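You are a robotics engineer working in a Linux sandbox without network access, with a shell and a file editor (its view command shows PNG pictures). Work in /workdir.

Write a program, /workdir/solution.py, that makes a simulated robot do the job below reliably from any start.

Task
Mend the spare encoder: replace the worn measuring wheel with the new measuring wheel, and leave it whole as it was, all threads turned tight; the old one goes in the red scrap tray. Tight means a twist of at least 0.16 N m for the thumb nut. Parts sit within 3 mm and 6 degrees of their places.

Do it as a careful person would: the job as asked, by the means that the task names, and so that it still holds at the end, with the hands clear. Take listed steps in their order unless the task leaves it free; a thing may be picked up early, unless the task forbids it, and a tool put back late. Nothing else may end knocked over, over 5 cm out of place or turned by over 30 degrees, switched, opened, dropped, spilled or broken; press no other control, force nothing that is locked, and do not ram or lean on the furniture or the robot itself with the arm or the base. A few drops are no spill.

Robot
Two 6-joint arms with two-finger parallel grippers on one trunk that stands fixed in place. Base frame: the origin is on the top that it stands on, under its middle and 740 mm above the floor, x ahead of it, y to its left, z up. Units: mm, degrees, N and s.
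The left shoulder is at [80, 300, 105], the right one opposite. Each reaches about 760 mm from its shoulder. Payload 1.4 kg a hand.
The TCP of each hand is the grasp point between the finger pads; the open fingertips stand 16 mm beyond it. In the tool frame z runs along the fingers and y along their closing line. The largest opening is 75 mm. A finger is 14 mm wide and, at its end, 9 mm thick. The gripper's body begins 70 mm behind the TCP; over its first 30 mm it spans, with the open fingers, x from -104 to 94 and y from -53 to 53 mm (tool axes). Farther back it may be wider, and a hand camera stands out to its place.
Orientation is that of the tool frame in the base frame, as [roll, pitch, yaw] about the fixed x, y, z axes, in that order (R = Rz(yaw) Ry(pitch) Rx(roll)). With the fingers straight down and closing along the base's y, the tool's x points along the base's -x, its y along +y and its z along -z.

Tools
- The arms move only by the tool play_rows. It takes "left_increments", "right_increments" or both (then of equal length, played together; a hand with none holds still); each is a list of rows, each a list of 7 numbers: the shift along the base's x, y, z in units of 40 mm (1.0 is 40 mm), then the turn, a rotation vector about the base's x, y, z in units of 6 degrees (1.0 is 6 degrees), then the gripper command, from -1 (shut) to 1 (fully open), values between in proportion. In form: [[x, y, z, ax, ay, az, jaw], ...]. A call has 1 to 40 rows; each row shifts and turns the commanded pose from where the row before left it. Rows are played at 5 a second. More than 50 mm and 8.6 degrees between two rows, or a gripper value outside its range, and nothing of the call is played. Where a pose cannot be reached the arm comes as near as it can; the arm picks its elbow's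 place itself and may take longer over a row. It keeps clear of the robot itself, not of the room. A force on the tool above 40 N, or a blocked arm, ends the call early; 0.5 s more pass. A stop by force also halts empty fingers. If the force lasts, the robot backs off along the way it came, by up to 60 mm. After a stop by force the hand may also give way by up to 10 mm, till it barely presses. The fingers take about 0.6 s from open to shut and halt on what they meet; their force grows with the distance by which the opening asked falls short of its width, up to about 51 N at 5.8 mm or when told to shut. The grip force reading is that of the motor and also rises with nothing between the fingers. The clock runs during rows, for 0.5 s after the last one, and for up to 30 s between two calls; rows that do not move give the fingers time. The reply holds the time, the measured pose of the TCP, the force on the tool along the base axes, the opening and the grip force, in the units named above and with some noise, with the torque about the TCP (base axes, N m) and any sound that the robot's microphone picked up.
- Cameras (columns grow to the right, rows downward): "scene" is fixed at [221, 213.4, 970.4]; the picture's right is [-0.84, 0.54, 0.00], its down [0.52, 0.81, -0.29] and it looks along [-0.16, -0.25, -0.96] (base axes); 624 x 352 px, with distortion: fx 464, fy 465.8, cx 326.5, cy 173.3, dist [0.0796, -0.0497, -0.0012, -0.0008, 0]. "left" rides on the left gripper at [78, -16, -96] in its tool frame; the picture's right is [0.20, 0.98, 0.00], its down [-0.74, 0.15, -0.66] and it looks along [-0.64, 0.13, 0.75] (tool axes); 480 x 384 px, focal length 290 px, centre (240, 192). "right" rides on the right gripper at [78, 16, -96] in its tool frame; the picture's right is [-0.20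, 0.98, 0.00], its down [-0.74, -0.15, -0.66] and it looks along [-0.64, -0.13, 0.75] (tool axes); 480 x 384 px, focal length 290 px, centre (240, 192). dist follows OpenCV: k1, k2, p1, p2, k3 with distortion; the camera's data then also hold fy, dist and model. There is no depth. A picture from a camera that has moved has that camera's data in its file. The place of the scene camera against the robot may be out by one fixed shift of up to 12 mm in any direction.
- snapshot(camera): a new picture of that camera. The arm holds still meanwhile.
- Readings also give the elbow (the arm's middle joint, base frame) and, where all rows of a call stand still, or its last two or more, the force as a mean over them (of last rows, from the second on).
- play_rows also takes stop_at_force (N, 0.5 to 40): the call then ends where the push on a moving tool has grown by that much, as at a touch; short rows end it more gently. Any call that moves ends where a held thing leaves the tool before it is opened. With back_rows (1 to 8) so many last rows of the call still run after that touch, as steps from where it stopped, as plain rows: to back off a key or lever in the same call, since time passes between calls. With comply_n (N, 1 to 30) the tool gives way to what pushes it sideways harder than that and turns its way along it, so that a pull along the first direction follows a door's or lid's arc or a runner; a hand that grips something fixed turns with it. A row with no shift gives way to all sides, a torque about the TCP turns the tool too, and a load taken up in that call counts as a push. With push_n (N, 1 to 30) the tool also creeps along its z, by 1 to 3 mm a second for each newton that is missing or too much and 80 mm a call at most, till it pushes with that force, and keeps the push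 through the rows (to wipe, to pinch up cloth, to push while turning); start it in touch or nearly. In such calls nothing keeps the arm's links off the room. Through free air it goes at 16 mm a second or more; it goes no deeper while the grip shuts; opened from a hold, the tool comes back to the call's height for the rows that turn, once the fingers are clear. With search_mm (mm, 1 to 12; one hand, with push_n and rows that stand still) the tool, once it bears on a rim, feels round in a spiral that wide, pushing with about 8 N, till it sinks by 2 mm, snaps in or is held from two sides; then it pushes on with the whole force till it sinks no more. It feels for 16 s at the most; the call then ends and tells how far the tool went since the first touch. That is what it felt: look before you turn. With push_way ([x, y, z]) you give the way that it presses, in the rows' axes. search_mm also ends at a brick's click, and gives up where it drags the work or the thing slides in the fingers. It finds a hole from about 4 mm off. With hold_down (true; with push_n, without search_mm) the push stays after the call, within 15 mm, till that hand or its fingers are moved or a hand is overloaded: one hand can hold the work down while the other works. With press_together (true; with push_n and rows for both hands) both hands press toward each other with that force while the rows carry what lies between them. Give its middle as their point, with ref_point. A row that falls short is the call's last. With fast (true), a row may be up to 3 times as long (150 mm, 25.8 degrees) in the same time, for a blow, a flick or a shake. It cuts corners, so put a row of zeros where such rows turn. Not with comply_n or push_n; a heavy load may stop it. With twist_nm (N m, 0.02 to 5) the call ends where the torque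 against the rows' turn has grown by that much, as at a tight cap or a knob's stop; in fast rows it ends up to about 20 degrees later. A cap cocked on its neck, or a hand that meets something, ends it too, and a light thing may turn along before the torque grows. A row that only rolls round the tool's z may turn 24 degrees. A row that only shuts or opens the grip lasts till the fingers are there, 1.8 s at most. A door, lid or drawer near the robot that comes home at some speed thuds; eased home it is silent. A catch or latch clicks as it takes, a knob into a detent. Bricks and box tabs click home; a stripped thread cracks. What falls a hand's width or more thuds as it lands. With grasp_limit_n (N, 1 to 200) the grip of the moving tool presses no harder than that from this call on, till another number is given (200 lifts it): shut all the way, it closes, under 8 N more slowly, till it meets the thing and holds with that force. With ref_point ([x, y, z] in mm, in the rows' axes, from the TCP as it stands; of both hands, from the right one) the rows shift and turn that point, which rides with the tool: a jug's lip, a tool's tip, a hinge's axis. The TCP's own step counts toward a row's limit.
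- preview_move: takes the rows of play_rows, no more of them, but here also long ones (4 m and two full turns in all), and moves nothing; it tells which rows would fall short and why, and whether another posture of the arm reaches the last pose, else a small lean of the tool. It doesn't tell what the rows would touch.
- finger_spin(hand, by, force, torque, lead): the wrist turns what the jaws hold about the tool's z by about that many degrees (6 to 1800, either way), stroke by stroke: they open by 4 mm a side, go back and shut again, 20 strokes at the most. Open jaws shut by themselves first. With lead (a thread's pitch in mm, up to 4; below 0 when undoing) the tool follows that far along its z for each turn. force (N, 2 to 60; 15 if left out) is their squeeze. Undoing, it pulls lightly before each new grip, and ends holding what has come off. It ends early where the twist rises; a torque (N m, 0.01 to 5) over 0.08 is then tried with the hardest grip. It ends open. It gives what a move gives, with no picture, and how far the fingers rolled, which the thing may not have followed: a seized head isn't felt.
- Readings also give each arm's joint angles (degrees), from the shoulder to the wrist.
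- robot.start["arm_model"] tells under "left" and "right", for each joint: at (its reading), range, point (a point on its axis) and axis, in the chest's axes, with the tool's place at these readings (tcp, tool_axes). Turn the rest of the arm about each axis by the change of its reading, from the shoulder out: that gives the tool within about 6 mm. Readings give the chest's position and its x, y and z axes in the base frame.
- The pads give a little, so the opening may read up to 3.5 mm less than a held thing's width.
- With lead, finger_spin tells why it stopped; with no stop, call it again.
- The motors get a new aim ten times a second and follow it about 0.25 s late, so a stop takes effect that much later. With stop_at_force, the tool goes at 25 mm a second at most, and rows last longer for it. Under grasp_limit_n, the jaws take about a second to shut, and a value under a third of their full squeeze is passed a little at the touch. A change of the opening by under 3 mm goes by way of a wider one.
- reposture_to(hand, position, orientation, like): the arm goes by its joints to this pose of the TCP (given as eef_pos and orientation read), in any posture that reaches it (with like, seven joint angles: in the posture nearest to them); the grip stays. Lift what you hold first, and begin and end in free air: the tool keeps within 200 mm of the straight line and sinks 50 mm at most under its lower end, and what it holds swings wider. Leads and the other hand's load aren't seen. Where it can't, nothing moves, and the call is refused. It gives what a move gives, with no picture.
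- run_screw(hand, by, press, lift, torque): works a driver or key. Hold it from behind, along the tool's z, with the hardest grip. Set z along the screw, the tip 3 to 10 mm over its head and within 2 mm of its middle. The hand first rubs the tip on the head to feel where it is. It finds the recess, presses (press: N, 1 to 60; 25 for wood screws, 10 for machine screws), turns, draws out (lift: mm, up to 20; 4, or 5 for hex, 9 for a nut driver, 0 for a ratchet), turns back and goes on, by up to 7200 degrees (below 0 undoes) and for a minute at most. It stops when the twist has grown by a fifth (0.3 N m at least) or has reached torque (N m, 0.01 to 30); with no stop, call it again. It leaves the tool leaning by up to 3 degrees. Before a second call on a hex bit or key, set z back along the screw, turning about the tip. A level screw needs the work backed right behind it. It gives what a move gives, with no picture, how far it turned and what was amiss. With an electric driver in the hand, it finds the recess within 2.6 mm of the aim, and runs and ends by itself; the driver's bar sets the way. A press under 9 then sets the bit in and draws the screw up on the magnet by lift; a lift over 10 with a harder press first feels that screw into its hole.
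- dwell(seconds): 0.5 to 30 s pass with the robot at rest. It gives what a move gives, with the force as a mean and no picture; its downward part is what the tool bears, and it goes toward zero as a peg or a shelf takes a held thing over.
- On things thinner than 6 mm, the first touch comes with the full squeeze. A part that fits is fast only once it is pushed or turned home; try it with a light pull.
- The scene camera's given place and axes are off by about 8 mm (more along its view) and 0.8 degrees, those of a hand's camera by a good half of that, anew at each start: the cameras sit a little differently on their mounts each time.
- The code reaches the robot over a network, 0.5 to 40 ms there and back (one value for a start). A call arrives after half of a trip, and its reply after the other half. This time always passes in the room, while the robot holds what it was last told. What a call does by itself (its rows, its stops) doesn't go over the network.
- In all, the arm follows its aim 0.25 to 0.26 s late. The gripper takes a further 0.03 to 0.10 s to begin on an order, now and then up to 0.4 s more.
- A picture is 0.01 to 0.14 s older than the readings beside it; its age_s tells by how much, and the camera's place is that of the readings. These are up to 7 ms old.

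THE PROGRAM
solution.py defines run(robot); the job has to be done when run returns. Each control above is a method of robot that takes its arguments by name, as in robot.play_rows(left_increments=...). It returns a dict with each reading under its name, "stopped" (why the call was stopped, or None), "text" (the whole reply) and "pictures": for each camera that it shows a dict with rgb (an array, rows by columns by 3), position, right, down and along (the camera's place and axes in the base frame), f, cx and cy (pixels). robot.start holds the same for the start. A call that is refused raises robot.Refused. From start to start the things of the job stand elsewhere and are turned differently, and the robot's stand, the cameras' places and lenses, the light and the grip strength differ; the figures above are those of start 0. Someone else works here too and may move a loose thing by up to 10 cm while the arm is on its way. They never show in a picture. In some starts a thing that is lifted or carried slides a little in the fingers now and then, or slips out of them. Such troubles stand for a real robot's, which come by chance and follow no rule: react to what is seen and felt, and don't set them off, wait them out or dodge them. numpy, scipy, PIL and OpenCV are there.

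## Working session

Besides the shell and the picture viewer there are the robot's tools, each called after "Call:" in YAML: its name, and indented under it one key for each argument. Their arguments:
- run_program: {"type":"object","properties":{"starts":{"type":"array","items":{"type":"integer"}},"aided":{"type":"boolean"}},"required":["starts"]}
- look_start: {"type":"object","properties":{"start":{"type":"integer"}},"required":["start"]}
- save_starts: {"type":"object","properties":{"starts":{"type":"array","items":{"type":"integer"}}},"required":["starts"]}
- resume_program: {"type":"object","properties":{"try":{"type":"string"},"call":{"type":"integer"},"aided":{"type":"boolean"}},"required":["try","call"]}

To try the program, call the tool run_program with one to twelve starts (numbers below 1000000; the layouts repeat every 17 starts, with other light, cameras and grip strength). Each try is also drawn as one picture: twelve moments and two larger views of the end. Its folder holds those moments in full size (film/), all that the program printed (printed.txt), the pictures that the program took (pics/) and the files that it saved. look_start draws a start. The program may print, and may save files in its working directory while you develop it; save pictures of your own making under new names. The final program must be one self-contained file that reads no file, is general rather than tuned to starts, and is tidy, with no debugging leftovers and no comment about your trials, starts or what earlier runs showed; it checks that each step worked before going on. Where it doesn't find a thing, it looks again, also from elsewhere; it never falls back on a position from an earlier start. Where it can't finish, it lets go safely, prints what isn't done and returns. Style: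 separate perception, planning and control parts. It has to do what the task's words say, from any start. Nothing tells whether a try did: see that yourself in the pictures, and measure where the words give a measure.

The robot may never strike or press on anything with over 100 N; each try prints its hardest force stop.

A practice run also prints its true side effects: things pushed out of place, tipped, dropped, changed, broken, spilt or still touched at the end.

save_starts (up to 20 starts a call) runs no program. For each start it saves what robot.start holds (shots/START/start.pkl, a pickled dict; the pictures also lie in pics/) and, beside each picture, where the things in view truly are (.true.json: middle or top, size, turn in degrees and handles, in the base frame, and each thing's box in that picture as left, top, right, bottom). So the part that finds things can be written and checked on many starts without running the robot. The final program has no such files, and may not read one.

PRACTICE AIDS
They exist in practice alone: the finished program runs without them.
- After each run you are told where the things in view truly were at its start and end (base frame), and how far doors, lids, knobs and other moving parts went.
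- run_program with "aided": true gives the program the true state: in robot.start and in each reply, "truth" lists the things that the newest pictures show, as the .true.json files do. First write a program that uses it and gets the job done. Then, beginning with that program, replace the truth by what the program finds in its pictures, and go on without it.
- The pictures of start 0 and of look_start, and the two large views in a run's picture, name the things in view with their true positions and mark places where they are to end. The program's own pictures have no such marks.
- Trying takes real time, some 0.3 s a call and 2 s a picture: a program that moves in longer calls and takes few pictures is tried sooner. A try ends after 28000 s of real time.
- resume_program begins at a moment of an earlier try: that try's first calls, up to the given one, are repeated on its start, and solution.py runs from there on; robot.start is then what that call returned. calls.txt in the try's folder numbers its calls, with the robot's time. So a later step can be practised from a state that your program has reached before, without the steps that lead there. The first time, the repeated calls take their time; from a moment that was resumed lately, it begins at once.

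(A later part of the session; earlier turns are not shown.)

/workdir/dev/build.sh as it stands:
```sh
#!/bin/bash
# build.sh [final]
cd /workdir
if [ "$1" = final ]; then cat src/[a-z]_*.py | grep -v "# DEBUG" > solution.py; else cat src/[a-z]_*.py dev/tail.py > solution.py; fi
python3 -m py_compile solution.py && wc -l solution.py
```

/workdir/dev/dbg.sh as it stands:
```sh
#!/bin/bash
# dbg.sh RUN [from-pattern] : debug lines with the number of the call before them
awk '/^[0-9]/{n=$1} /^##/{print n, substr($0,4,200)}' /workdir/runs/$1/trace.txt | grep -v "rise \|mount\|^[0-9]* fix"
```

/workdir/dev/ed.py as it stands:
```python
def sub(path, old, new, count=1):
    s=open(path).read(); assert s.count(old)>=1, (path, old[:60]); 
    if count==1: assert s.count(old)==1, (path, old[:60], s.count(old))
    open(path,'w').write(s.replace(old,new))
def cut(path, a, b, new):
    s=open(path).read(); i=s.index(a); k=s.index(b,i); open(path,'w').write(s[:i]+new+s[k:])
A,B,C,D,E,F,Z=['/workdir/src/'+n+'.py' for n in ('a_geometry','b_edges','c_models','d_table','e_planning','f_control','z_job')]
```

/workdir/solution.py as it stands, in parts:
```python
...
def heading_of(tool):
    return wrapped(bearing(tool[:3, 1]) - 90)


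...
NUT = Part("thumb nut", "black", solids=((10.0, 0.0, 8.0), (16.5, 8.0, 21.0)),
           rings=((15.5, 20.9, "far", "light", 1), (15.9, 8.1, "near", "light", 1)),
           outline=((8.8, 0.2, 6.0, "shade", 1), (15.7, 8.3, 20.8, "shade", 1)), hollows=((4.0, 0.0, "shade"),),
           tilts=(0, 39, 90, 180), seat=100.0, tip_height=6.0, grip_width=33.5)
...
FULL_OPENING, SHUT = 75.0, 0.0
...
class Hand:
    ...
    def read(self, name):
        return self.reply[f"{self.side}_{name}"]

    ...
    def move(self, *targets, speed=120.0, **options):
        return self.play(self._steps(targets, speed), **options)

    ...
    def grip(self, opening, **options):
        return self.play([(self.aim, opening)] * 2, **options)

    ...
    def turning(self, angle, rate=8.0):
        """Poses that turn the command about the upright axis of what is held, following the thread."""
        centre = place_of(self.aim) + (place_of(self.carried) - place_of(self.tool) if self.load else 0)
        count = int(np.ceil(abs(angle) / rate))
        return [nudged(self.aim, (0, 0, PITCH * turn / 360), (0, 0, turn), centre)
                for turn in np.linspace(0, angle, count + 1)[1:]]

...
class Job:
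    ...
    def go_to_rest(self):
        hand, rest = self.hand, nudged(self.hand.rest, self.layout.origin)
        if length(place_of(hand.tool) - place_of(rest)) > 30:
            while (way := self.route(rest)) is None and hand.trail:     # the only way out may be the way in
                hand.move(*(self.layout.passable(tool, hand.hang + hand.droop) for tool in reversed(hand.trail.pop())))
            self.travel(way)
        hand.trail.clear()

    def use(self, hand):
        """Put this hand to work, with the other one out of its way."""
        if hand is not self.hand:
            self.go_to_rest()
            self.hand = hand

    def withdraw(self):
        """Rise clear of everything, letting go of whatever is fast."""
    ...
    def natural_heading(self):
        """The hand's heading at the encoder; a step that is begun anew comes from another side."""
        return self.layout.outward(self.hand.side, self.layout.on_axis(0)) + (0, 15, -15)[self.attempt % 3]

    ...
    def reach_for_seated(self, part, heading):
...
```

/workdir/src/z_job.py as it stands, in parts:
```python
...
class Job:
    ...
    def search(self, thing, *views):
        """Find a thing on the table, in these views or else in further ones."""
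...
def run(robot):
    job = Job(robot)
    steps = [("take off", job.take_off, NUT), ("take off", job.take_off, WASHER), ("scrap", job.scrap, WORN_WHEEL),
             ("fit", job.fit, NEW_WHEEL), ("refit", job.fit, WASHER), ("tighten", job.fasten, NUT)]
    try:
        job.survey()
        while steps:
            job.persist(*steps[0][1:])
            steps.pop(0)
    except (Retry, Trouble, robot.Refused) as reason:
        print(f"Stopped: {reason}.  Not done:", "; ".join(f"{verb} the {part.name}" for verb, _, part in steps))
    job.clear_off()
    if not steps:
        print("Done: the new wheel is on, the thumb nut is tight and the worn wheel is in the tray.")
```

Call:
run_program:
  starts: [300,301,302,303,304,305,306,307,308,309,310,311]

```text
start 300: the program ran to its end; ended at 721 s after 407 calls; force stops 0; side effects: none; picture: runs/027_start300/film.png
truly, at the start (base frame, mm): new measuring wheel middle [217.0, 192.0, 12.0], turned -105.0 degrees; clamp washer middle [130.0, 30.0, 95.0], turned -90.0 degrees; thumb nut middle [130.0, 30.0, 111.0], turned -90.0 degrees; worn measuring wheel middle [130.0, 30.0, 78.0], turned -90.0 degrees; red scrap tray top [222.0, -135.0, 4.0], turned -84.0 degrees; scrap tray middle [222.0, -135.0, 14.0], turned -84.0 degrees
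truly, at the end (base frame, mm): new measuring wheel middle [130.0, 30.0, 78.0], turned -90.0 degrees; clamp washer middle [129.0, 30.0, 95.0], turned -98.0 degrees; thumb nut middle [130.0, 30.0, 111.0], turned 31.0 degrees; worn measuring wheel middle [221.0, -138.0, 16.0], turned -166.0 degrees; red scrap tray top [222.0, -135.0, 4.0], turned -84.0 degrees; scrap tray middle [222.0, -135.0, 14.0], turned -84.0 degrees
Setback: the worn wheel slipped out of the fingers.
Done: the new wheel is on, the thumb nut is tight and the worn wheel is in the tray.

start 301: the program ran to its end; ended at 713 s after 431 calls; force stops 0; side effects: none; picture: runs/027_start301/film.png
truly, at the start (base frame, mm): new measuring wheel middle [38.0, 120.0, 12.0], turned -104.0 degrees; thumb nut middle [130.0, 30.0, 111.0], turned -90.0 degrees; worn measuring wheel middle [130.0, 30.0, 78.0], turned -90.0 degrees; red scrap tray top [198.0, -120.0, 4.0], turned -71.0 degrees; scrap tray middle [198.0, -120.0, 14.0], turned -71.0 degrees
truly, at the end (base frame, mm): new measuring wheel middle [130.0, 30.0, 78.0], turned -150.0 degrees; clamp washer middle [130.0, 30.0, 95.0], turned -101.0 degrees; thumb nut middle [130.0, 30.0, 111.0], turned 174.0 degrees; worn measuring wheel middle [205.0, -117.0, 16.0], turned -98.0 degrees; red scrap tray top [198.0, -120.0, 4.0], turned -71.0 degrees; scrap tray middle [198.0, -120.0, 14.0], turned -71.0 degrees
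Setback: the thumb nut has slid in the fingers.
Setback: the thumb nut is not where it was.
Done: the new wheel is on, the thumb nut is tight and the worn wheel is in the tray.

start 302: the program ran to its end; ended at 721 s after 729 calls; force stops 0; side effects: none; picture: runs/027_start302/film.png
truly, at the start (base frame, mm): new measuring wheel middle [14.0, 150.0, 12.0], turned -34.0 degrees; thumb nut middle [130.0, 30.0, 111.0], turned -90.0 degrees; worn measuring wheel middle [130.0, 30.0, 78.0], turned -90.0 degrees; red scrap tray top [229.0, -109.0, 4.0], turned -109.0 degrees; scrap tray middle [229.0, -109.0, 14.0], turned -109.0 degrees
truly, at the end (base frame, mm): new measuring wheel middle [130.0, 30.0, 78.0], turned -150.0 degrees; clamp washer middle [130.0, 30.0, 95.0], turned -98.0 degrees; thumb nut middle [130.0, 30.0, 111.0], turned -2.0 degrees; worn measuring wheel middle [233.0, -108.0, 16.0], turned -102.0 degrees; red scrap tray top [229.0, -109.0, 4.0], turned -109.0 degrees; scrap tray middle [229.0, -109.0, 14.0], turned -109.0 degrees
Done: the new wheel is on, the thumb nut is tight and the worn wheel is in the tray.

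start 303: the program ran to its end; ended at 722 s after 394 calls; force stops 0; side effects: none; picture: runs/027_start303/film.png
truly, at the start (base frame, mm): new measuring wheel middle [12.0, 148.0, 12.0], turned -97.0 degrees; thumb nut middle [130.0, 30.0, 111.0], turned -90.0 degrees; worn measuring wheel middle [130.0, 30.0, 78.0], turned -90.0 degrees; red scrap tray top [172.0, -127.0, 4.0], turned -69.0 degrees; scrap tray middle [172.0, -127.0, 14.0], turned -69.0 degrees
truly, at the end (base frame, mm): new measuring wheel middle [130.0, 30.0, 78.0], turned 30.0 degrees; clamp washer middle [130.0, 30.0, 95.0], turned -97.0 degrees; thumb nut middle [130.0, 30.0, 111.0], turned 28.0 degrees; worn measuring wheel middle [174.0, -126.0, 16.0], turned -93.0 degrees; red scrap tray top [172.0, -127.0, 4.0], turned -69.0 degrees; scrap tray middle [172.0, -127.0, 14.0], turned -69.0 degrees
Done: the new wheel is on, the thumb nut is tight and the worn wheel is in the tray.

start 304: the program ran to its end; ended at 704 s after 406 calls; force stops 0; side effects: none; picture: runs/027_start304/film.png
truly, at the start (base frame, mm): new measuring wheel middle [101.0, 147.0, 12.0], turned -67.0 degrees; thumb nut middle [130.0, 30.0, 111.0], turned -90.0 degrees; worn measuring wheel middle [130.0, 30.0, 78.0], turned -90.0 degrees; red scrap tray top [219.0, -177.0, 4.0], turned -58.0 degrees; scrap tray middle [219.0, -177.0, 14.0], turned -58.0 degrees
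truly, at the end (base frame, mm): new measuring wheel middle [130.0, 30.0, 78.0], turned -92.0 degrees; clamp washer middle [130.0, 31.0, 95.0], turned -98.0 degrees; thumb nut middle [130.0, 30.0, 111.0], turned 26.0 degrees; worn measuring wheel middle [228.0, -177.0, 16.0], turned -111.0 degrees; red scrap tray top [219.0, -177.0, 4.0], turned -58.0 degrees; scrap tray middle [219.0, -177.0, 14.0], turned -58.0 degrees
Setback: the washer slipped out of the fingers.
Done: the new wheel is on, the thumb nut is tight and the worn wheel is in the tray.

start 305: the program ran to its end; ended at 718 s after 391 calls; force stops 0; side effects: none; picture: runs/027_start305/film.png
truly, at the start (base frame, mm): new measuring wheel middle [45.0, 153.0, 12.0], turned -36.0 degrees; thumb nut middle [130.0, 30.0, 111.0], turned -90.0 degrees; worn measuring wheel middle [130.0, 30.0, 78.0], turned -90.0 degrees; red scrap tray top [167.0, -160.0, 4.0], turned -97.0 degrees; scrap tray middle [167.0, -160.0, 14.0], turned -97.0 degrees
truly, at the end (base frame, mm): new measuring wheel middle [130.0, 30.0, 78.0], turned 30.0 degrees; clamp washer middle [131.0, 30.0, 95.0], turned -96.0 degrees; thumb nut middle [130.0, 30.0, 111.0], turned 30.0 degrees; worn measuring wheel middle [176.0, -169.0, 16.0], turned -141.0 degrees; red scrap tray top [167.0, -160.0, 4.0], turned -97.0 degrees; scrap tray middle [167.0, -160.0, 14.0], turned -97.0 degrees
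Done: the new wheel is on, the thumb nut is tight and the worn wheel is in the tray.

start 306: the program ran to its end; ended at 655 s after 381 calls; force stops 0; side effects: none; picture: runs/027_start306/film.png
truly, at the start (base frame, mm): new measuring wheel middle [151.0, 184.0, 12.0], turned -57.0 degrees; clamp washer middle [130.0, 30.0, 95.0], turned -90.0 degrees; thumb nut middle [130.0, 30.0, 111.0], turned -90.0 degrees; worn measuring wheel middle [130.0, 30.0, 78.0], turned -90.0 degrees; red scrap tray top [245.0, -165.0, 4.0], turned -91.0 degrees; scrap tray middle [245.0, -165.0, 14.0], turned -91.0 degrees
truly, at the end (base frame, mm): new measuring wheel middle [130.0, 30.0, 78.0], turned -29.0 degrees; clamp washer middle [129.0, 30.0, 95.0], turned -96.0 degrees; thumb nut middle [130.0, 30.0, 111.0], turned 10.0 degrees; worn measuring wheel middle [253.0, -168.0, 16.0], turned -113.0 degrees; red scrap tray top [245.0, -165.0, 4.0], turned -91.0 degrees; scrap tray middle [245.0, -165.0, 14.0], turned -91.0 degrees
Done: the new wheel is on, the thumb nut is tight and the worn wheel is in the tray.

start 307: the program ran to its end; ended at 716 s after 385 calls; force stops 0; side effects: none; picture: runs/027_start307/film.png
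truly, at the start (base frame, mm): new measuring wheel middle [198.0, 184.0, 12.0], turned -65.0 degrees; thumb nut middle [130.0, 30.0, 111.0], turned -90.0 degrees; worn measuring wheel middle [130.0, 30.0, 78.0], turned -90.0 degrees; red scrap tray top [190.0, -190.0, 4.0], turned -103.0 degrees; scrap tray middle [190.0, -190.0, 14.0], turned -103.0 degrees
truly, at the end (base frame, mm): new measuring wheel middle [130.0, 30.0, 78.0], turned -32.0 degrees; clamp washer middle [130.0, 30.0, 95.0], turned -97.0 degrees; thumb nut middle [130.0, 30.0, 111.0], turned 19.0 degrees; worn measuring wheel middle [201.0, -199.0, 16.0], turned -156.0 degrees; red scrap tray top [190.0, -190.0, 4.0], turned -103.0 degrees; scrap tray middle [190.0, -190.0, 14.0], turned -103.0 degrees
Done: the new wheel is on, the thumb nut is tight and the worn wheel is in the tray.

start 308: the program ran to its end; ended at 701 s after 390 calls; force stops 0; side effects: none; picture: runs/027_start308/film.png
truly, at the start (base frame, mm): new measuring wheel middle [172.0, 182.0, 12.0], turned -63.0 degrees; thumb nut middle [130.0, 30.0, 111.0], turned -90.0 degrees; worn measuring wheel middle [130.0, 30.0, 78.0], turned -90.0 degrees; red scrap tray top [228.0, -104.0, 4.0], turned -117.0 degrees; scrap tray middle [228.0, -104.0, 14.0], turned -117.0 degrees
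truly, at the end (base frame, mm): new measuring wheel middle [130.0, 30.0, 78.0], turned -32.0 degrees; clamp washer middle [130.0, 31.0, 95.0], turned -103.0 degrees; thumb nut middle [130.0, 30.0, 111.0], turned 24.0 degrees; worn measuring wheel middle [228.0, -106.0, 16.0], turned -99.0 degrees; red scrap tray top [228.0, -104.0, 4.0], turned -117.0 degrees; scrap tray middle [228.0, -104.0, 14.0], turned -117.0 degrees
Done: the new wheel is on, the thumb nut is tight and the worn wheel is in the tray.

start 309: the program ran to its end; ended at 701 s after 437 calls; force stops 0; side effects: none; picture: runs/027_start309/film.png
truly, at the start (base frame, mm): new measuring wheel middle [-1.0, 140.0, 12.0], turned -55.0 degrees; clamp washer middle [130.0, 30.0, 95.0], turned -90.0 degrees; thumb nut middle [130.0, 30.0, 111.0], turned -90.0 degrees; worn measuring wheel middle [130.0, 30.0, 78.0], turned -90.0 degrees; red scrap tray top [108.0, -138.0, 4.0], turned -98.0 degrees; scrap tray middle [108.0, -138.0, 14.0], turned -98.0 degrees
truly, at the end (base frame, mm): new measuring wheel middle [130.0, 30.0, 78.0], turned 28.0 degrees; clamp washer middle [130.0, 30.0, 95.0], turned -83.0 degrees; thumb nut middle [130.0, 30.0, 111.0], turned 26.0 degrees; worn measuring wheel middle [123.0, -140.0, 16.0], turned -127.0 degrees; red scrap tray top [108.0, -138.0, 4.0], turned -98.0 degrees; scrap tray middle [108.0, -138.0, 14.0], turned -98.0 degrees
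Setback: the washer does not go down the spindle.
Done: the new wheel is on, the thumb nut is tight and the worn wheel is in the tray.

start 310: the program ran to its end; ended at 658 s after 397 calls; force stops 0; side effects: none; picture: runs/027_start310/film.png
truly, at the start (base frame, mm): new measuring wheel middle [203.0, 171.0, 12.0], turned -40.0 degrees; thumb nut middle [130.0, 30.0, 111.0], turned -90.0 degrees; worn measuring wheel middle [130.0, 30.0, 78.0], turned -90.0 degrees; red scrap tray top [207.0, -195.0, 4.0], turned -101.0 degrees; scrap tray middle [207.0, -195.0, 14.0], turned -101.0 degrees
truly, at the end (base frame, mm): new measuring wheel middle [130.0, 30.0, 78.0], turned -28.0 degrees; clamp washer middle [130.0, 30.0, 95.0], turned -93.0 degrees; thumb nut middle [130.0, 30.0, 111.0], turned 31.0 degrees; worn measuring wheel middle [214.0, -201.0, 16.0], turned -148.0 degrees; red scrap tray top [207.0, -195.0, 4.0], turned -101.0 degrees; scrap tray middle [207.0, -195.0, 14.0], turned -101.0 degrees
Done: the new wheel is on, the thumb nut is tight and the worn wheel is in the tray.

start 311: the program ran to its end; ended at 705 s after 385 calls; force stops 0; side effects: none; picture: runs/027_start311/film.png
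truly, at the start (base frame, mm): new measuring wheel middle [142.0, 167.0, 12.0], turned -43.0 degrees; thumb nut middle [130.0, 30.0, 111.0], turned -90.0 degrees; worn measuring wheel middle [130.0, 30.0, 78.0], turned -90.0 degrees; red scrap tray top [239.0, -124.0, 4.0], turned -70.0 degrees; scrap tray middle [239.0, -124.0, 14.0], turned -70.0 degrees
truly, at the end (base frame, mm): new measuring wheel middle [130.0, 30.0, 78.0], turned 28.0 degrees; clamp washer middle [130.0, 30.0, 95.0], turned -96.0 degrees; thumb nut middle [130.0, 30.0, 111.0], turned 29.0 degrees; worn measuring wheel middle [243.0, -124.0, 16.0], turned -106.0 degrees; red scrap tray top [239.0, -124.0, 4.0], turned -70.0 degrees; scrap tray middle [239.0, -124.0, 14.0], turned -70.0 degrees
Done: the new wheel is on, the thumb nut is tight and the worn wheel is in the tray.
```

View /workdir/runs/027_start301/film.png

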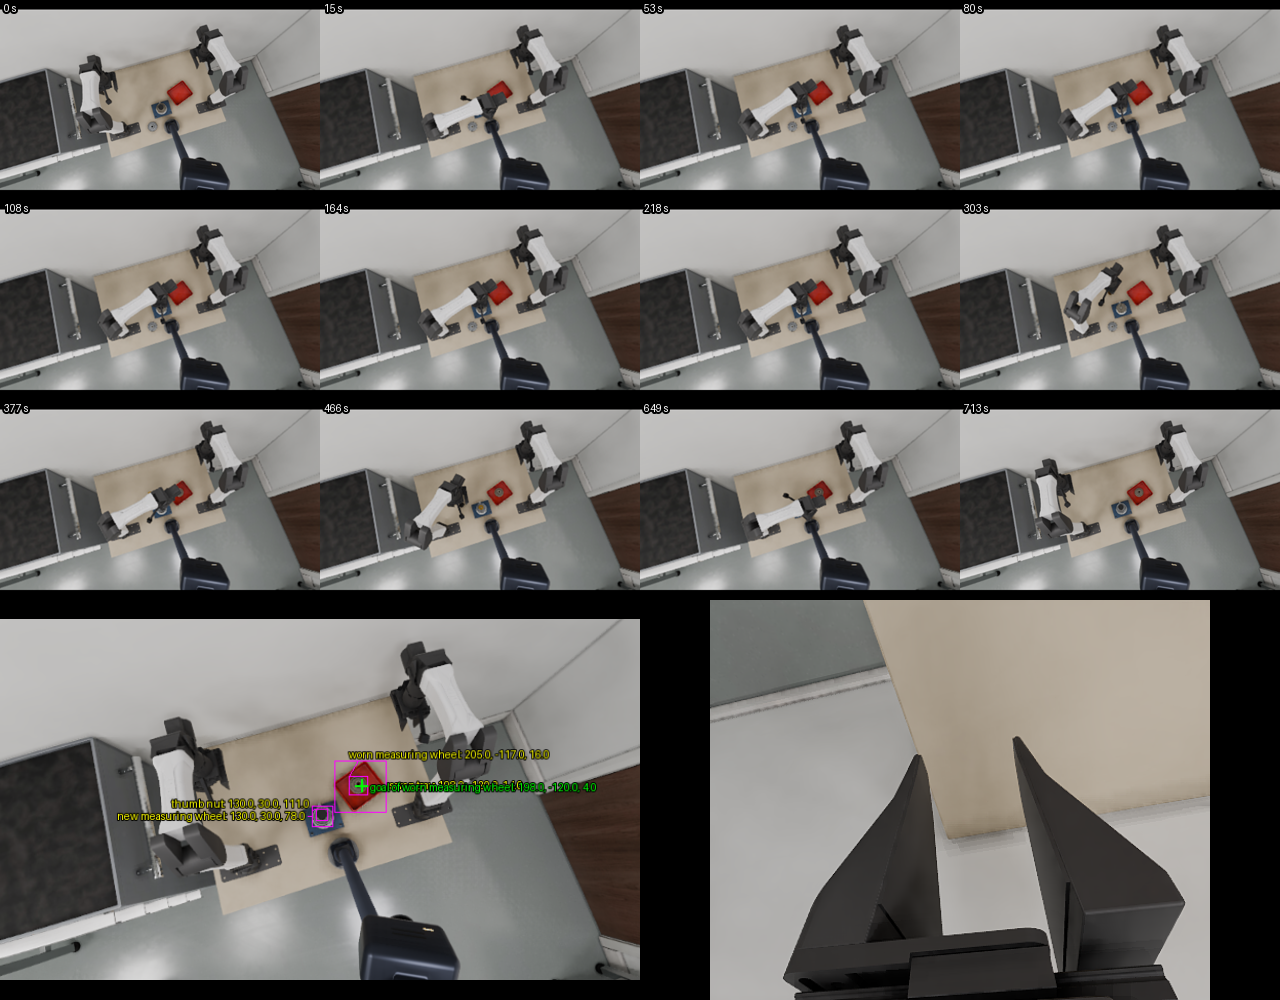

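```bash
cd /workdir; ls runs/027_start301 runs/027_start301/film; tail -12 runs/027_start301/calls.txt | cut -c1-260; cp solution.py final_v1.py
```

```text
runs/027_start301:
calls.txt
film
film.png
pics
printed.txt
solution.py

runs/027_start301/film:
00_0s.png
01_15s.png
02_53s.png
03_80s.png
04_108s.png
05_164s.png
06_218s.png
07_303s.png
08_377s.png
09_466s.png
10_649s.png
11_713s.png
420 699.1 s play_rows
421 700.6 s play_rows
422 701.4 s play_rows
423 702.5 s play_rows
424 705.6 s play_rows
425 706.7 s play_rows
426 708.0 s play_rows
427 708.0 s preview_move
428 709.4 s play_rows
429 709.4 s snapshot
430 709.7 s preview_move
431 713.2 s play_rows
```

```bash
cd /workdir; for r in 025_start242 025_start243 025_start247; do echo == $r; grep -n "screw_on" runs/$r/trace.txt | tail -8 | cut -c1-330; grep "## final" runs/$r/trace.txt; done; python3 - <<'EOF'
import pickle
log=pickle.load(open('/workdir/runs/025_start242/log.pkl','rb'))
for i in (0,len(log)-3):
    o=log[i][2]; print(log[i][0], o.get('truth'))
EOF
```

```text
== 025_start242
491:386 screw_on<fasten<persist t707.6 l d[   0.     0.    -0.4    1.4   -6.  -119.8] p[124.1, 21.9, 127.7] o[-177.6, 2.3, 141.1] F[0.6, -1.8, 1.5] Mz-0.06 w32.2 g59.1 stopped in row 8 (left hand): the torque grew by the amount asked; the commanded pose is now the measured one
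492:387 regrip<screw_on<fasten<persist t708.9 l d[ -5.5   0.7  -2.5  -2.4  -1.7 -12.9] p[120.1, 22.3, 123.7] o[-177.3, 4.6, 129.5] F[2.4, -7.9, 4.1] Mz0.1 w49.9 g0.1 
493:388 _steer<settle<regrip<screw_on<fasten<persist t709.6 l d[ 4.2 -0.3  2.8  2.  -0.1 -1.7] p[122.8, 23.9, 126.9] o[-177.9, 3.9, 127.1] F[-1.5, 5.0, -3.2] Mz0.11 w49.9 g0.0 
494:389 _steer<settle<regrip<screw_on<fasten<persist t710.4 l d[ 2.  -1.6  0.2  1.2 -0.1  0.2] p[124.0, 21.7, 126.7] o[-178.8, 2.9, 126.9] F[-0.8, 3.4, -2.2] Mz-0.04 w49.9 g0.1 
495:390 grip<regrip<screw_on<fasten<persist t711.7 l d[0. 0. 0. 0. 0. 0.] p[123.9, 22.1, 126.7] o[-178.9, 2.8, 126.9] F[-0.9, 4.7, 0.8] Mz0.01 w32.7 g59.6 
496:391 screw_on<fasten<persist t715.8 l d[  0.    0.   -0.2   0.9  -3.5 -69.9] p[122.4, 22.5, 126.7] o[-179.1, 2.6, 113.3] F[0.4, -2.2, 0.3] Mz0.0 w32.7 g59.0 stopped in row 10 (left hand): the torque grew by the amount asked; the commanded pose is now the measured one
498:392 grip<withdraw<let_go_on_spindle<screw_on<fasten< t716.9 l d[0. 0. 0. 0. 0. 0.] p[123.1, 22.4, 126.6] o[-179.1, 2.7, 113.4] F[0.2, -0.3, 0.4] Mz0.01 w48.7 g0.1 
499:393 rise<withdraw<let_go_on_spindle<screw_on<fasten< t718.3 l d[ 0.   0.  25.5  0.   0.   0. ] p[123.3, 22.6, 150.6] o[-179.1, 2.8, 113.3] F[-0.8, 3.5, -2.9] Mz0.0 w48.7 g0.1 
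## final 17 stopped in row 10 (left hand): the torque grew by the amount asked; the commanded pose is now the measured one 13.57894663434854
== 025_start243
494:397 screw_on<fasten<persist t726.3 l d[   0.     0.    -0.4   -0.3   -5.5 -119.9] p[121.7, 20.8, 125.4] o[-176.4, 0.9, 155.8] F[0.5, 0.1, 0.3] Mz-0.11 w32.5 g57.3 stopped in row 4 (left hand): the torque grew by the amount asked; the commanded pose is now the measured one
495:398 regrip<screw_on<fasten<persist t728.0 l d[  1.8  -5.2  -2.1   2.7  -4.2 -30.9] p[123.3, 17.0, 122.6] o[179.2, 2.9, 125.6] F[-1.2, 3.6, -1.8] Mz0.09 w49.6 g0.1 
496:399 _steer<settle<regrip<screw_on<fasten<persist t728.7 l d[-0.4  2.8  1.7 -0.6  2.  -0.6] p[121.9, 17.5, 123.7] o[-179.7, 2.4, 124.5] F[-1.2, -0.7, 0.8] Mz0.07 w49.6 g0.1 
497:400 _steer<settle<regrip<screw_on<fasten<persist t729.5 l d[ 0.7  2.4  0.8 -0.4  1.   0.3] p[124.0, 19.1, 124.2] o[-178.7, 1.9, 124.8] F[-0.6, -1.6, -1.0] Mz0.08 w49.6 g0.0 
498:401 grip<regrip<screw_on<fasten<persist t731.1 l d[0. 0. 0. 0. 0. 0.] p[123.9, 18.7, 124.2] o[-178.6, 2.0, 124.8] F[-0.7, -5.1, 0.8] Mz-0.01 w32.5 g57.0 
499:402 screw_on<fasten<persist t735.7 l d[  0.    0.   -0.2  -0.2  -3.2 -69.9] p[122.3, 18.2, 123.9] o[-178.7, 2.6, 109.6] F[-0.3, 0.0, 0.8] Mz-0.09 w32.5 g56.0 stopped in row 11 (left hand): the torque grew by the amount asked; the commanded pose is now the measured one
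501:403 grip<withdraw<let_go_on_spindle<screw_on<fasten< t736.9 l d[0. 0. 0. 0. 0. 0.] p[122.5, 18.3, 123.9] o[-178.7, 2.6, 109.5] F[0.4, -1.4, 0.5] Mz-0.01 w48.4 g0.0 
502:404 rise<withdraw<let_go_on_spindle<screw_on<fasten< t738.2 l d[ 0.   0.  25.8  0.   0.   0. ] p[122.2, 19.5, 148.3] o[-178.7, 2.6, 109.5] F[-0.7, 3.2, -3.4] Mz-0.04 w48.4 g0.0 
## final 17 stopped in row 11 (left hand): the torque grew by the amount asked; the commanded pose is now the measured one 15.198258382326287
== 025_start247
510:409 screw_on<fasten<persist t737.4 l d[   0.     0.    -0.4    2.4   -0.7 -120. ] p[133.2, 29.5, 126.7] o[179.8, 0.2, 53.6] F[0.6, -0.7, 0.1] Mz-0.06 w32.4 g56.2 stopped in row 29 (left hand): the torque grew by the amount asked; the commanded pose is now the measured one
511:410 regrip<screw_on<fasten<persist t740.1 l d[-4.4  3.1 -2.1 -1.7 -0.9 71. ] p[126.8, 30.5, 124.8] o[179.0, 1.2, 124.1] F[0.6, -6.4, 3.2] Mz-0.1 w48.9 g0.0 
512:411 _steer<settle<regrip<screw_on<fasten<persist t740.9 l d[ 4.1 -1.1 -0.9  0.1  0.3  0.2] p[130.7, 31.1, 124.2] o[179.2, 1.1, 125.0] F[-1.0, -1.0, 0.5] Mz0.02 w48.9 g0.1 
513:412 _steer<settle<regrip<screw_on<fasten<persist t741.6 l d[ 1.  -1.6 -0.4  0.1  0.1 -0.5] p[131.7, 31.4, 124.1] o[179.1, 1.0, 124.6] F[-3.4, 4.3, -1.8] Mz0.03 w48.9 g0.0 
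514:413 grip<regrip<screw_on<fasten<persist t742.8 l d[0. 0. 0. 0. 0. 0.] p[132.1, 30.5, 124.1] o[179.1, 1.1, 124.5] F[-1.7, 3.7, 1.0] Mz0.02 w32.5 g56.8 
515:414 screw_on<fasten<persist t748.4 l d[  0.    0.   -0.2   1.4  -0.4 -70. ] p[131.4, 31.2, 124.5] o[179.6, 0.8, 105.1] F[-0.1, -0.1, 0.1] Mz-0.09 w31.5 g54.4 stopped in row 14 (left hand): the torque grew by the amount asked; the commanded pose is now the measured one
517:415 grip<withdraw<let_go_on_spindle<screw_on<fasten< t749.6 l d[0. 0. 0. 0. 0. 0.] p[131.6, 31.3, 124.5] o[179.5, 0.8, 105.0] F[0.3, 1.7, 0.0] Mz0.01 w47.9 g0.1 
518:416 rise<withdraw<let_go_on_spindle<screw_on<fasten< t750.7 l d[ 0.   0.  23.9  0.   0.   0. ] p[132.2, 32.4, 146.1] o[179.5, 0.8, 105.1] F[-1.0, 1.6, -2.8] Mz0.06 w47.9 g0.1 
## final 16 stopped in row 14 (left hand): the torque grew by the amount asked; the commanded pose is now the measured one 19.402222171737847
start [{'name': 'new measuring wheel', 'centre': [203.0, 171.0, 12.0], 'size': [64.0, 64.0, 24.0], 'yaw': -40.0, 'tilt': 0, 'foot_top_z': [0.0, 24.0]}, {'name': 'thumb nut', 'centre': [130.0, 30.0, 111.0], 'size': [34.0, 34.0, 21.0], 'yaw': -90.0, 'tilt': 0, 'foot_top_z': [100.0, 121.0]}, {'name': 'worn measuring wheel', 'centre': [130.0, 30.0, 78.0], 'size': [64.0, 64.0, 24.0], 'yaw': -90.0, 'tilt': 0, 'foot_top_z': [66.0, 90.0]}, {'name': 'red scrap tray', 'top': [207.0, -195.0, 4.0], 'size': [134.0, 114.0], 'yaw': -101.0}, {'name': 'scrap tray', 'centre': [207.0, -195.0, 14.0], 'size': [140.0, 120.0, 28.0], 'yaw': -101.0, 'tilt': 0, 'foot_top_z': [0.0, 28.0]}]
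snapshot [{'name': 'new measuring wheel', 'centre': [130.0, 30.0, 78.0], 'size': [64.0, 64.0, 24.0], 'yaw': -90.0, 'tilt': 0, 'foot_top_z': [66.0, 90.0]}, {'name': 'clamp washer', 'centre': [130.0, 30.0, 95.0], 'size': [30.0, 30.0, 10.0], 'yaw': -61.0, 'tilt': 0, 'foot_top_z': [90.0, 100.0]}, {'name': 'thumb nut', 'centre': [130.0, 30.0, 111.0], 'size': [34.0, 34.0, 21.0], 'yaw': 23.0, 'tilt': 0, 'foot_top_z': [100.0, 121.0]}, {'name': 'worn measuring wheel', 'centre': [214.0, -202.0, 16.0], 'size': [64.0, 64.0, 24.0], 'yaw': -164.0, 'tilt': 0, 'foot_top_z': [4.0, 28.0]}, {'name': 'red scrap tray', 'top': [207.0, -195.0, 4.0], 'size': [134.0, 114.0], 'yaw': -101.0}, {'name': 'scrap tray', 'centre': [207.0, -195.0, 14.0], 'size': [140.0, 120.0, 28.0], 'yaw': -101.0, 'tilt': 0, 'foot_top_z': [0.0, 28.0]}]
```

```bash
cd /workdir; cat > dev/breakaway.py <<'EOF'

# practice only: after the job, undo the nut slowly and log the torque
_clear = Job.clear_off
def _clear_and_measure(self):
    _clear(self); self.use(self.fitter); hand = self.hand; self.attempt = 0
    self.reach_for_seated(NUT, self.natural_heading() - 30); hand.grip(SHUT)
    h0, out = heading_of(hand.tool), []
    for k in range(36):
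        hand.move(*hand.turning(1.5 if k < 24 else 4))
        m = hand.read('moment')[2]
        t = self.robot.snapshot(camera=hand.side).get('truth') or []
        y = [x['yaw'] for x in t if x['name'] == 'thumb nut']
        out.append(f"{heading_of(hand.tool) - h0:.0f}/{y[0] if y else 999:.0f}/{m:+.2f}")
    print('Breakaway (hand turn / nut yaw / Mz):', ' '.join(out))
    hand.grip(50); self.withdraw(); self.go_to_rest()
Job.clear_off = _clear_and_measure
EOF
dev/build.sh && cat dev/breakaway.py >> solution.py && python3 -m py_compile solution.py
```

```text
1885 solution.py
```

Call:
run_program:
  starts: [301,302,309,311]
  aided: true

```text
start 301: the program ran to its end; ended at 646 s after 478 calls; force stops 0; side effects: none; picture: runs/028_start301/film.png
truly, at the start (base frame, mm): new measuring wheel middle [38.0, 120.0, 12.0], turned -104.0 degrees; thumb nut middle [130.0, 30.0, 111.0], turned -90.0 degrees; worn measuring wheel middle [130.0, 30.0, 78.0], turned -90.0 degrees; red scrap tray top [198.0, -120.0, 4.0], turned -71.0 degrees; scrap tray middle [198.0, -120.0, 14.0], turned -71.0 degrees
truly, at the end (base frame, mm): new measuring wheel middle [130.0, 30.0, 78.0], turned -152.0 degrees; clamp washer middle [130.0, 30.0, 95.0], turned -99.0 degrees; thumb nut middle [130.0, 30.0, 111.0], turned 98.0 degrees; worn measuring wheel middle [204.0, -118.0, 16.0], turned -99.0 degrees; red scrap tray top [198.0, -120.0, 4.0], turned -71.0 degrees; scrap tray middle [198.0, -120.0, 14.0], turned -71.0 degrees
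Breakaway (hand turn / nut yaw / Mz): 0/16/-0.25 1/16/-0.38 2/17/-0.37 3/19/-0.33 5/20/-0.35 6/21/-0.37 8/23/-0.35 10/24/-0.40 11/26/-0.37 13/28/-0.30 14/29/-0.30 16/31/-0.32 18/32/-0.27 19/34/-0.23 21/36/-0.23 23/37/-0.18 24/39/-0.17 26/41/-0.17 27/42/-0.12 29/44/-0.12 31/45/-0.14 32/47/-0.14 34/48/-0.13 36/50/-0.12 39/54/-0.06 43/58/-0.08 48/62/-0.08 51/66/-0.06 55/70/-0.10 60/74/-0.13 64/78/-0.16 67/82/-0.12 72/86/-0.17 75/90/-0.12 79/94/-0.14 83/98/-0.12
Done: the new wheel is on, the thumb nut is tight and the worn wheel is in the tray.

start 302: the program ran to its end; ended at 740 s after 490 calls; force stops 0; side effects: none; picture: runs/028_start302/film.png
truly, at the start (base frame, mm): new measuring wheel middle [14.0, 150.0, 12.0], turned -34.0 degrees; thumb nut middle [130.0, 30.0, 111.0], turned -90.0 degrees; worn measuring wheel middle [130.0, 30.0, 78.0], turned -90.0 degrees; red scrap tray top [229.0, -109.0, 4.0], turned -109.0 degrees; scrap tray middle [229.0, -109.0, 14.0], turned -109.0 degrees
truly, at the end (base frame, mm): new measuring wheel middle [130.0, 30.0, 78.0], turned 30.0 degrees; clamp washer middle [130.0, 31.0, 95.0], turned -98.0 degrees; thumb nut middle [130.0, 30.0, 111.0], turned 100.0 degrees; worn measuring wheel middle [231.0, -109.0, 16.0], turned -102.0 degrees; red scrap tray top [229.0, -109.0, 4.0], turned -109.0 degrees; scrap tray middle [229.0, -109.0, 14.0], turned -109.0 degrees
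Breakaway (hand turn / nut yaw / Mz): 0/17/-0.23 1/18/-0.32 2/18/-0.34 3/20/-0.36 5/21/-0.40 6/23/-0.39 8/24/-0.36 9/26/-0.35 11/28/-0.33 13/29/-0.32 14/31/-0.31 16/32/-0.28 17/34/-0.25 19/36/-0.26 21/37/-0.12 22/39/-0.20 24/41/-0.20 26/42/-0.11 27/44/-0.12 29/45/-0.11 30/47/-0.12 32/48/-0.07 34/50/-0.12 35/52/-0.04 39/56/-0.09 43/60/-0.10 47/63/-0.11 51/68/-0.03 55/72/-0.06 59/76/-0.12 63/80/-0.11 67/84/-0.11 71/88/-0.04 75/92/-0.11 79/96/-0.11 83/100/-0.10
Done: the new wheel is on, the thumb nut is tight and the worn wheel is in the tray.

start 309: the program ran to its end; ended at 728 s after 983 calls; force stops 0; side effects: none; picture: runs/028_start309/film.png
truly, at the start (base frame, mm): new measuring wheel middle [-1.0, 140.0, 12.0], turned -55.0 degrees; clamp washer middle [130.0, 30.0, 95.0], turned -90.0 degrees; thumb nut middle [130.0, 30.0, 111.0], turned -90.0 degrees; worn measuring wheel middle [130.0, 30.0, 78.0], turned -90.0 degrees; red scrap tray top [108.0, -138.0, 4.0], turned -98.0 degrees; scrap tray middle [108.0, -138.0, 14.0], turned -98.0 degrees
truly, at the end (base frame, mm): new measuring wheel middle [130.0, 30.0, 78.0], turned -90.0 degrees; clamp washer middle [130.0, 29.0, 95.0], turned -98.0 degrees; thumb nut middle [130.0, 30.0, 111.0], turned 111.0 degrees; worn measuring wheel middle [123.0, -140.0, 16.0], turned -128.0 degrees; red scrap tray top [108.0, -138.0, 4.0], turned -98.0 degrees; scrap tray middle [108.0, -138.0, 14.0], turned -98.0 degrees
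Setback: the new wheel is not where it was.
Setback: the left arm did not get through (out of reach).
Breakaway (hand turn / nut yaw / Mz): 0/27/-0.24 1/27/-0.39 2/28/-0.38 3/29/-0.38 5/31/-0.44 6/32/-0.38 8/34/-0.37 10/36/-0.36 11/37/-0.30 13/39/-0.29 14/41/-0.29 16/42/-0.22 18/44/-0.25 19/46/-0.23 21/48/-0.22 22/49/-0.15 24/51/-0.19 26/53/-0.17 27/54/-0.09 29/56/-0.14 31/58/-0.11 32/59/-0.10 34/61/-0.09 35/62/-0.12 39/66/-0.11 43/70/-0.14 47/74/-0.10 51/78/-0.16 55/82/-0.11 59/86/-0.18 63/90/-0.09 67/94/-0.13 71/99/-0.10 75/103/-0.09 79/106/-0.12 83/111/-0.14
Done: the new wheel is on, the thumb nut is tight and the worn wheel is in the tray.

start 311: the program ran to its end; ended at 702 s after 487 calls; force stops 0; side effects: none; picture: runs/028_start311/film.png
truly, at the start (base frame, mm): new measuring wheel middle [142.0, 167.0, 12.0], turned -43.0 degrees; thumb nut middle [130.0, 30.0, 111.0], turned -90.0 degrees; worn measuring wheel middle [130.0, 30.0, 78.0], turned -90.0 degrees; red scrap tray top [239.0, -124.0, 4.0], turned -70.0 degrees; scrap tray middle [239.0, -124.0, 14.0], turned -70.0 degrees
truly, at the end (base frame, mm): new measuring wheel middle [130.0, 30.0, 78.0], turned 31.0 degrees; clamp washer middle [130.0, 30.0, 95.0], turned -96.0 degrees; thumb nut middle [130.0, 30.0, 111.0], turned 110.0 degrees; worn measuring wheel middle [245.0, -123.0, 16.0], turned -106.0 degrees; red scrap tray top [239.0, -124.0, 4.0], turned -70.0 degrees; scrap tray middle [239.0, -124.0, 14.0], turned -70.0 degrees
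Breakaway (hand turn / nut yaw / Mz): 0/26/-0.27 1/26/-0.38 1/27/-0.40 3/29/-0.40 4/30/-0.44 6/32/-0.38 8/34/-0.32 9/35/-0.37 11/37/-0.33 13/38/-0.32 14/40/-0.31 16/42/-0.24 18/44/-0.22 19/45/-0.17 21/47/-0.19 22/49/-0.18 24/50/-0.17 26/52/-0.12 27/54/-0.10 29/55/-0.11 30/57/-0.11 32/59/-0.11 33/60/-0.07 35/62/-0.12 39/66/-0.07 43/70/-0.14 47/74/-0.14 51/78/-0.11 55/82/-0.14 59/86/-0.10 63/90/-0.14 67/94/-0.13 71/98/-0.16 75/102/-0.10 79/106/-0.11 83/110/-0.13
Done: the new wheel is on, the thumb nut is tight and the worn wheel is in the tray.
```

```bash
cd /workdir; cat > dev/t50.py <<'EOF'
import glob,re,sys
for d in sorted(glob.glob('/workdir/runs/02[2-8]_start*')):
    try: L=open(d+'/trace.txt').read().split('\n')
    except Exception: continue
    idx=[i for i,l in enumerate(L) if 'start_thread' in l and 'thumb' in l]
    if not idx: continue
    m=re.search(r'thumb \[(.*?)\] y(-?\d+)',L[idx[-1]]); 
    fin=[i for i,l in enumerate(L) if l.startswith('## final')]
    if not fin: continue
    e=[re.search(r'thumb \[(.*?)\] y(-?\d+)',l) for l in L[fin[-1]:] if 'thumb [' in l]
    if not e: continue
    a,b=int(m.group(2)),int(e[0].group(2))
    print(d[-12:], 'put on',a,'end',b,'diff',(b-a+180)%360-180, e[0].group(1), L[fin[-1]].split()[2], L[fin[-1]].split()[-1][:5])
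EOF
python3 dev/t50.py
```

```text
022_start220 put on 28 end 28 diff 0 130, 30, 111 17 17.99
022_start221 put on -6 end -6 diff 0 130, 30, 111 17 10.80
022_start223 put on 34 end 34 diff 0 130, 30, 111 16 16.79
022_start224 put on 27 end 27 diff 0 130, 30, 111 17 21.50
022_start225 put on -129 end -129 diff 0 130, 30, 111 17 13.98
022_start227 put on 1 end 0 diff -1 130, 30, 111 16 15.41
025_start229 put on 29 end 29 diff 0 130, 30, 111 17 18.68
025_start240 put on 38 end 38 diff 0 130, 30, 111 17 15.28
025_start241 put on 28 end 28 diff 0 130, 30, 111 17 20.99
025_start242 put on 22 end 23 diff 1 130, 30, 111 17 13.57
025_start243 put on 28 end 29 diff 1 130, 30, 111 17 15.19
025_start244 put on 47 end 47 diff 0 130, 30, 111 17 16.28
025_start245 put on 26 end 26 diff 0 130, 30, 111 16 12.76
025_start246 put on 5 end 5 diff 0 130, 30, 111 17 13.20
025_start247 put on 30 end 30 diff 0 130, 30, 111 16 19.40
025_start248 put on 18 end 16 diff -2 130, 30, 111 17 13.30
025_start249 put on 28 end 28 diff 0 130, 30, 111 16 20.80
026_start222 put on 7 end 8 diff 1 130, 30, 111 17 11.61
026_start226 put on 29 end 30 diff 1 130, 30, 111 17 18.48
026_start230 put on 27 end 27 diff 0 130, 30, 111 17 12.19
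026_start231 put on 12 end 12 diff 0 130, 30, 111 17 13.10
026_start244 put on 143 end 140 diff -3 130, 30, 111 17 13.21
026_start251 put on -25 end -23 diff 2 130, 30, 111 16 16.60
026_start252 put on -154 end -154 diff 0 130, 30, 111 17 9.275
026_start253 put on -82 end -82 diff 0 130, 30, 111 17 11.90
026_start255 put on 3 end 3 diff 0 130, 30, 111 17 17.59
028_start301 put on 25 end 16 diff -9 130, 30, 111 17 11.59
028_start302 put on 17 end 17 diff 0 130, 30, 111 17 14.18
028_start309 put on 27 end 27 diff 0 130, 30, 111 17 12.40
028_start311 put on 26 end 26 diff 0 130, 30, 111 16 23.47
```

```bash
cd /workdir; dev/dbg.sh 028_start309 | sed -n '/set down.*/,$p' | grep -n -A22 "not where" | cut -c1-170 | head -50; grep "out of reach" runs/028_start309/trace.txt | grep -v "^[0-9]* route" | cut -c1-420
```

```text
20:201 Setback: the new wheel is not where it was.
21-205 spindle new wheel [-0.1  0.1 -3.3  0.  -0.   0. ] 0.21 17
22-208 spot new wheel [ 66.  129.6   0. ] 0.96
23-210 hover left [ 64.9 130.5  29.9] heading 45 lean 8 rank 1
24-212 spot new wheel [ 64.3 126.3   0. ] 0.86
25-235 hover left [ 64.5 124.6  30.1] heading 0 lean -10 rank 22
26-237 spot new wheel [ 65.  130.6   0. ] 0.87
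27-237 lying new wheel [(88, 1, -46), (31, 15, 104), (24, 20, -168), (20, 173, 116), (18, 163, 141), (18, 163, 153), (18, 24, 148)] [ 65.1 127.9   0.2] [np.float64(0.81)]
28-237 lying new wheel [(178, 1, -107), (115, 1, -149), (83, 19, 109), (72, 17, 122), (48, 164, 107), (46, 159, 118), (43, 159, 125)] [ 65.6 131.8   0.2] [np.float64(0.82
29-245 hover left [ 67.  130.9  30.5] heading 45 lean -10 rank 7
30-247 table new wheel [ 65.2 129.5  -0.5] 1 -71 0.97 72
31-249 hover left [ 66.7 128.9  30. ] heading 56 lean -10 rank 1
32-254 table new wheel [ 64.2 128.4  -0.4] 0 -50 0.93 64
33-257 miss [ 0.3  0.4 -0.4  0.  -0.1  0.2] 0.0
34-261 held new wheel 0.8 55 [-4.   0.1 29.9] [ 9.9 -0.3]
35-261 bore in hand 1.2 7.6
36-374 hover left [249.2 -33.9  30.1] heading 60 lean -10 rank 8
37-375 Setback: the left arm did not get through (out of reach).
38-680 hover left [249.2 -34.3  30.1] heading 45 lean -10 rank 6
39-688 set down [247.8 -35.1  -0.8] 0
40-698 hover left [247.1 -33.9  29.9] heading 0 lean 8 rank 0
41-700 table new wheel [246.8 -31.1  -1.2] 0 -74 0.91 77
42-701 hover left [246.3 -29.7  28.9] heading -15 lean 8 rank 0
375 travel<travel<hover<hover_with_load<lay_aside<ta t345.6 l d[ 188.1 -160.6   -1.3   -0.3   -0.6   31. ] p[179.9, 33.3, 156.1] o[-178.2, -9.7, 174.5] F[-4.3, 3.9, -4.7] Mz-0.07 w20.7 g60.1 left hand out of reach, approached as far as the arm can: row 11 (row 11: joint 4 at its end (1 is at the shoulder); short by 10.0 mm and 1.0 degrees)
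## Setback: the left arm did not get through (out of reach).
376 rise<withdraw<free_hand<persist t346.4 l d[0.  0.  9.6 0.  0.  0. ] p[180.0, 32.8, 156.6] o[-178.3, -9.8, 174.5] F[-2.8, 2.8, -5.1] Mz-0.07 w20.7 g60.1 left hand out of reach, approached as far as the arm can: row 1 (row 1: joint 4 at its end (1 is at the shoulder); short by 4.0 mm and 0.0 degrees)
```

```bash
cd /workdir; cat > /tmp/e2.py <<'EOF'
exec(open('/workdir/dev/ed.py').read())
sub(Z, '''    except (Retry, Trouble, robot.Refused) as reason:
        print(f"Stopped''', '''    except Exception as reason:     # whatever went wrong, the hands must still let go and clear off
        print(f"Stopped''')
EOF
python3 /tmp/e2.py; dev/build.sh; awk 'length>120' <(cat src/[a-z]_*.py | grep -v "# DEBUG") | cut -c1-150
```

```text
1885 solution.py
                 rings=((26.4, 11.9, "all", "light", 1), (30.4, 9.6, "near", "light", -1), (31.4, 4.8, "near", "light", 1)),
        fits = [(score, find_outline(*view, part, found, *((24, 4) if count else (44, 15)))) for score, found in guesses]
    return steady if steady.share > 0.8 else best_of([steady] + [fit(swing, 24) for swing in (-40, -26, -13, 13, 26, 40)])
        return self.known & (self.light > least_light) & (np.abs(self.blueness) < tint) & (np.abs(self.redness) < tint + 0.02)
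        weight = 1.0 * (np.abs(offsets) < self.bounds - 45).all(-1) * (offsets[..., 0] > -50) * (self.from_axis(cells) > 40)
            weight *= np.interp(distance(self.origin), (45, 70), (0, 1)) * np.interp(offsets[..., 0], (-45, -20), (0.5, 1))
        rows = [(*self.origin[:2], 40, 1000), (*self.encoder[:2, 3], PLATE_HALF[1], PLATE_TOP), *self.encoder_cylinders()]
        options = upright_grips(part, place_of(found), natural, flat) if is_upright(found) else tumbled_grips(part, found)
        shoulder, elbow = (np.add(joint, self.error[:3]) for joint in (self.foot + [0, 0, SHOULDER_HEIGHT], self.read("elbow")))
            way = self.route(raised(tool, height), tool, nudged(tool, -outward), nudged(tool, outward), raised(tool, -6))
        tool = self.hover(self.layout.put_downs(hand.side, hand.load, hand.hold, opening_for(hand.opening), place), height)
        stacks = [layout.stack] + ([[(missing, missing.seat)]] if missing and missing.hex_bore and not layout.stack else [])
        flat = bearing(find_bore(picture, hand.camera, found)[0][:3, 0]) if part.hex_bore and is_upright(found) else None
                way_up = pose(turn=(180 * (tilt_of(self.set_down(nudged(tool, layout.places[TRAY] - expected))) > 90), 0, 0))
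                picture, _ = self.sight_on_table(part, part.set_on(layout.places[part] + [0, 0, TRAY.floor], way_up), 30)
```

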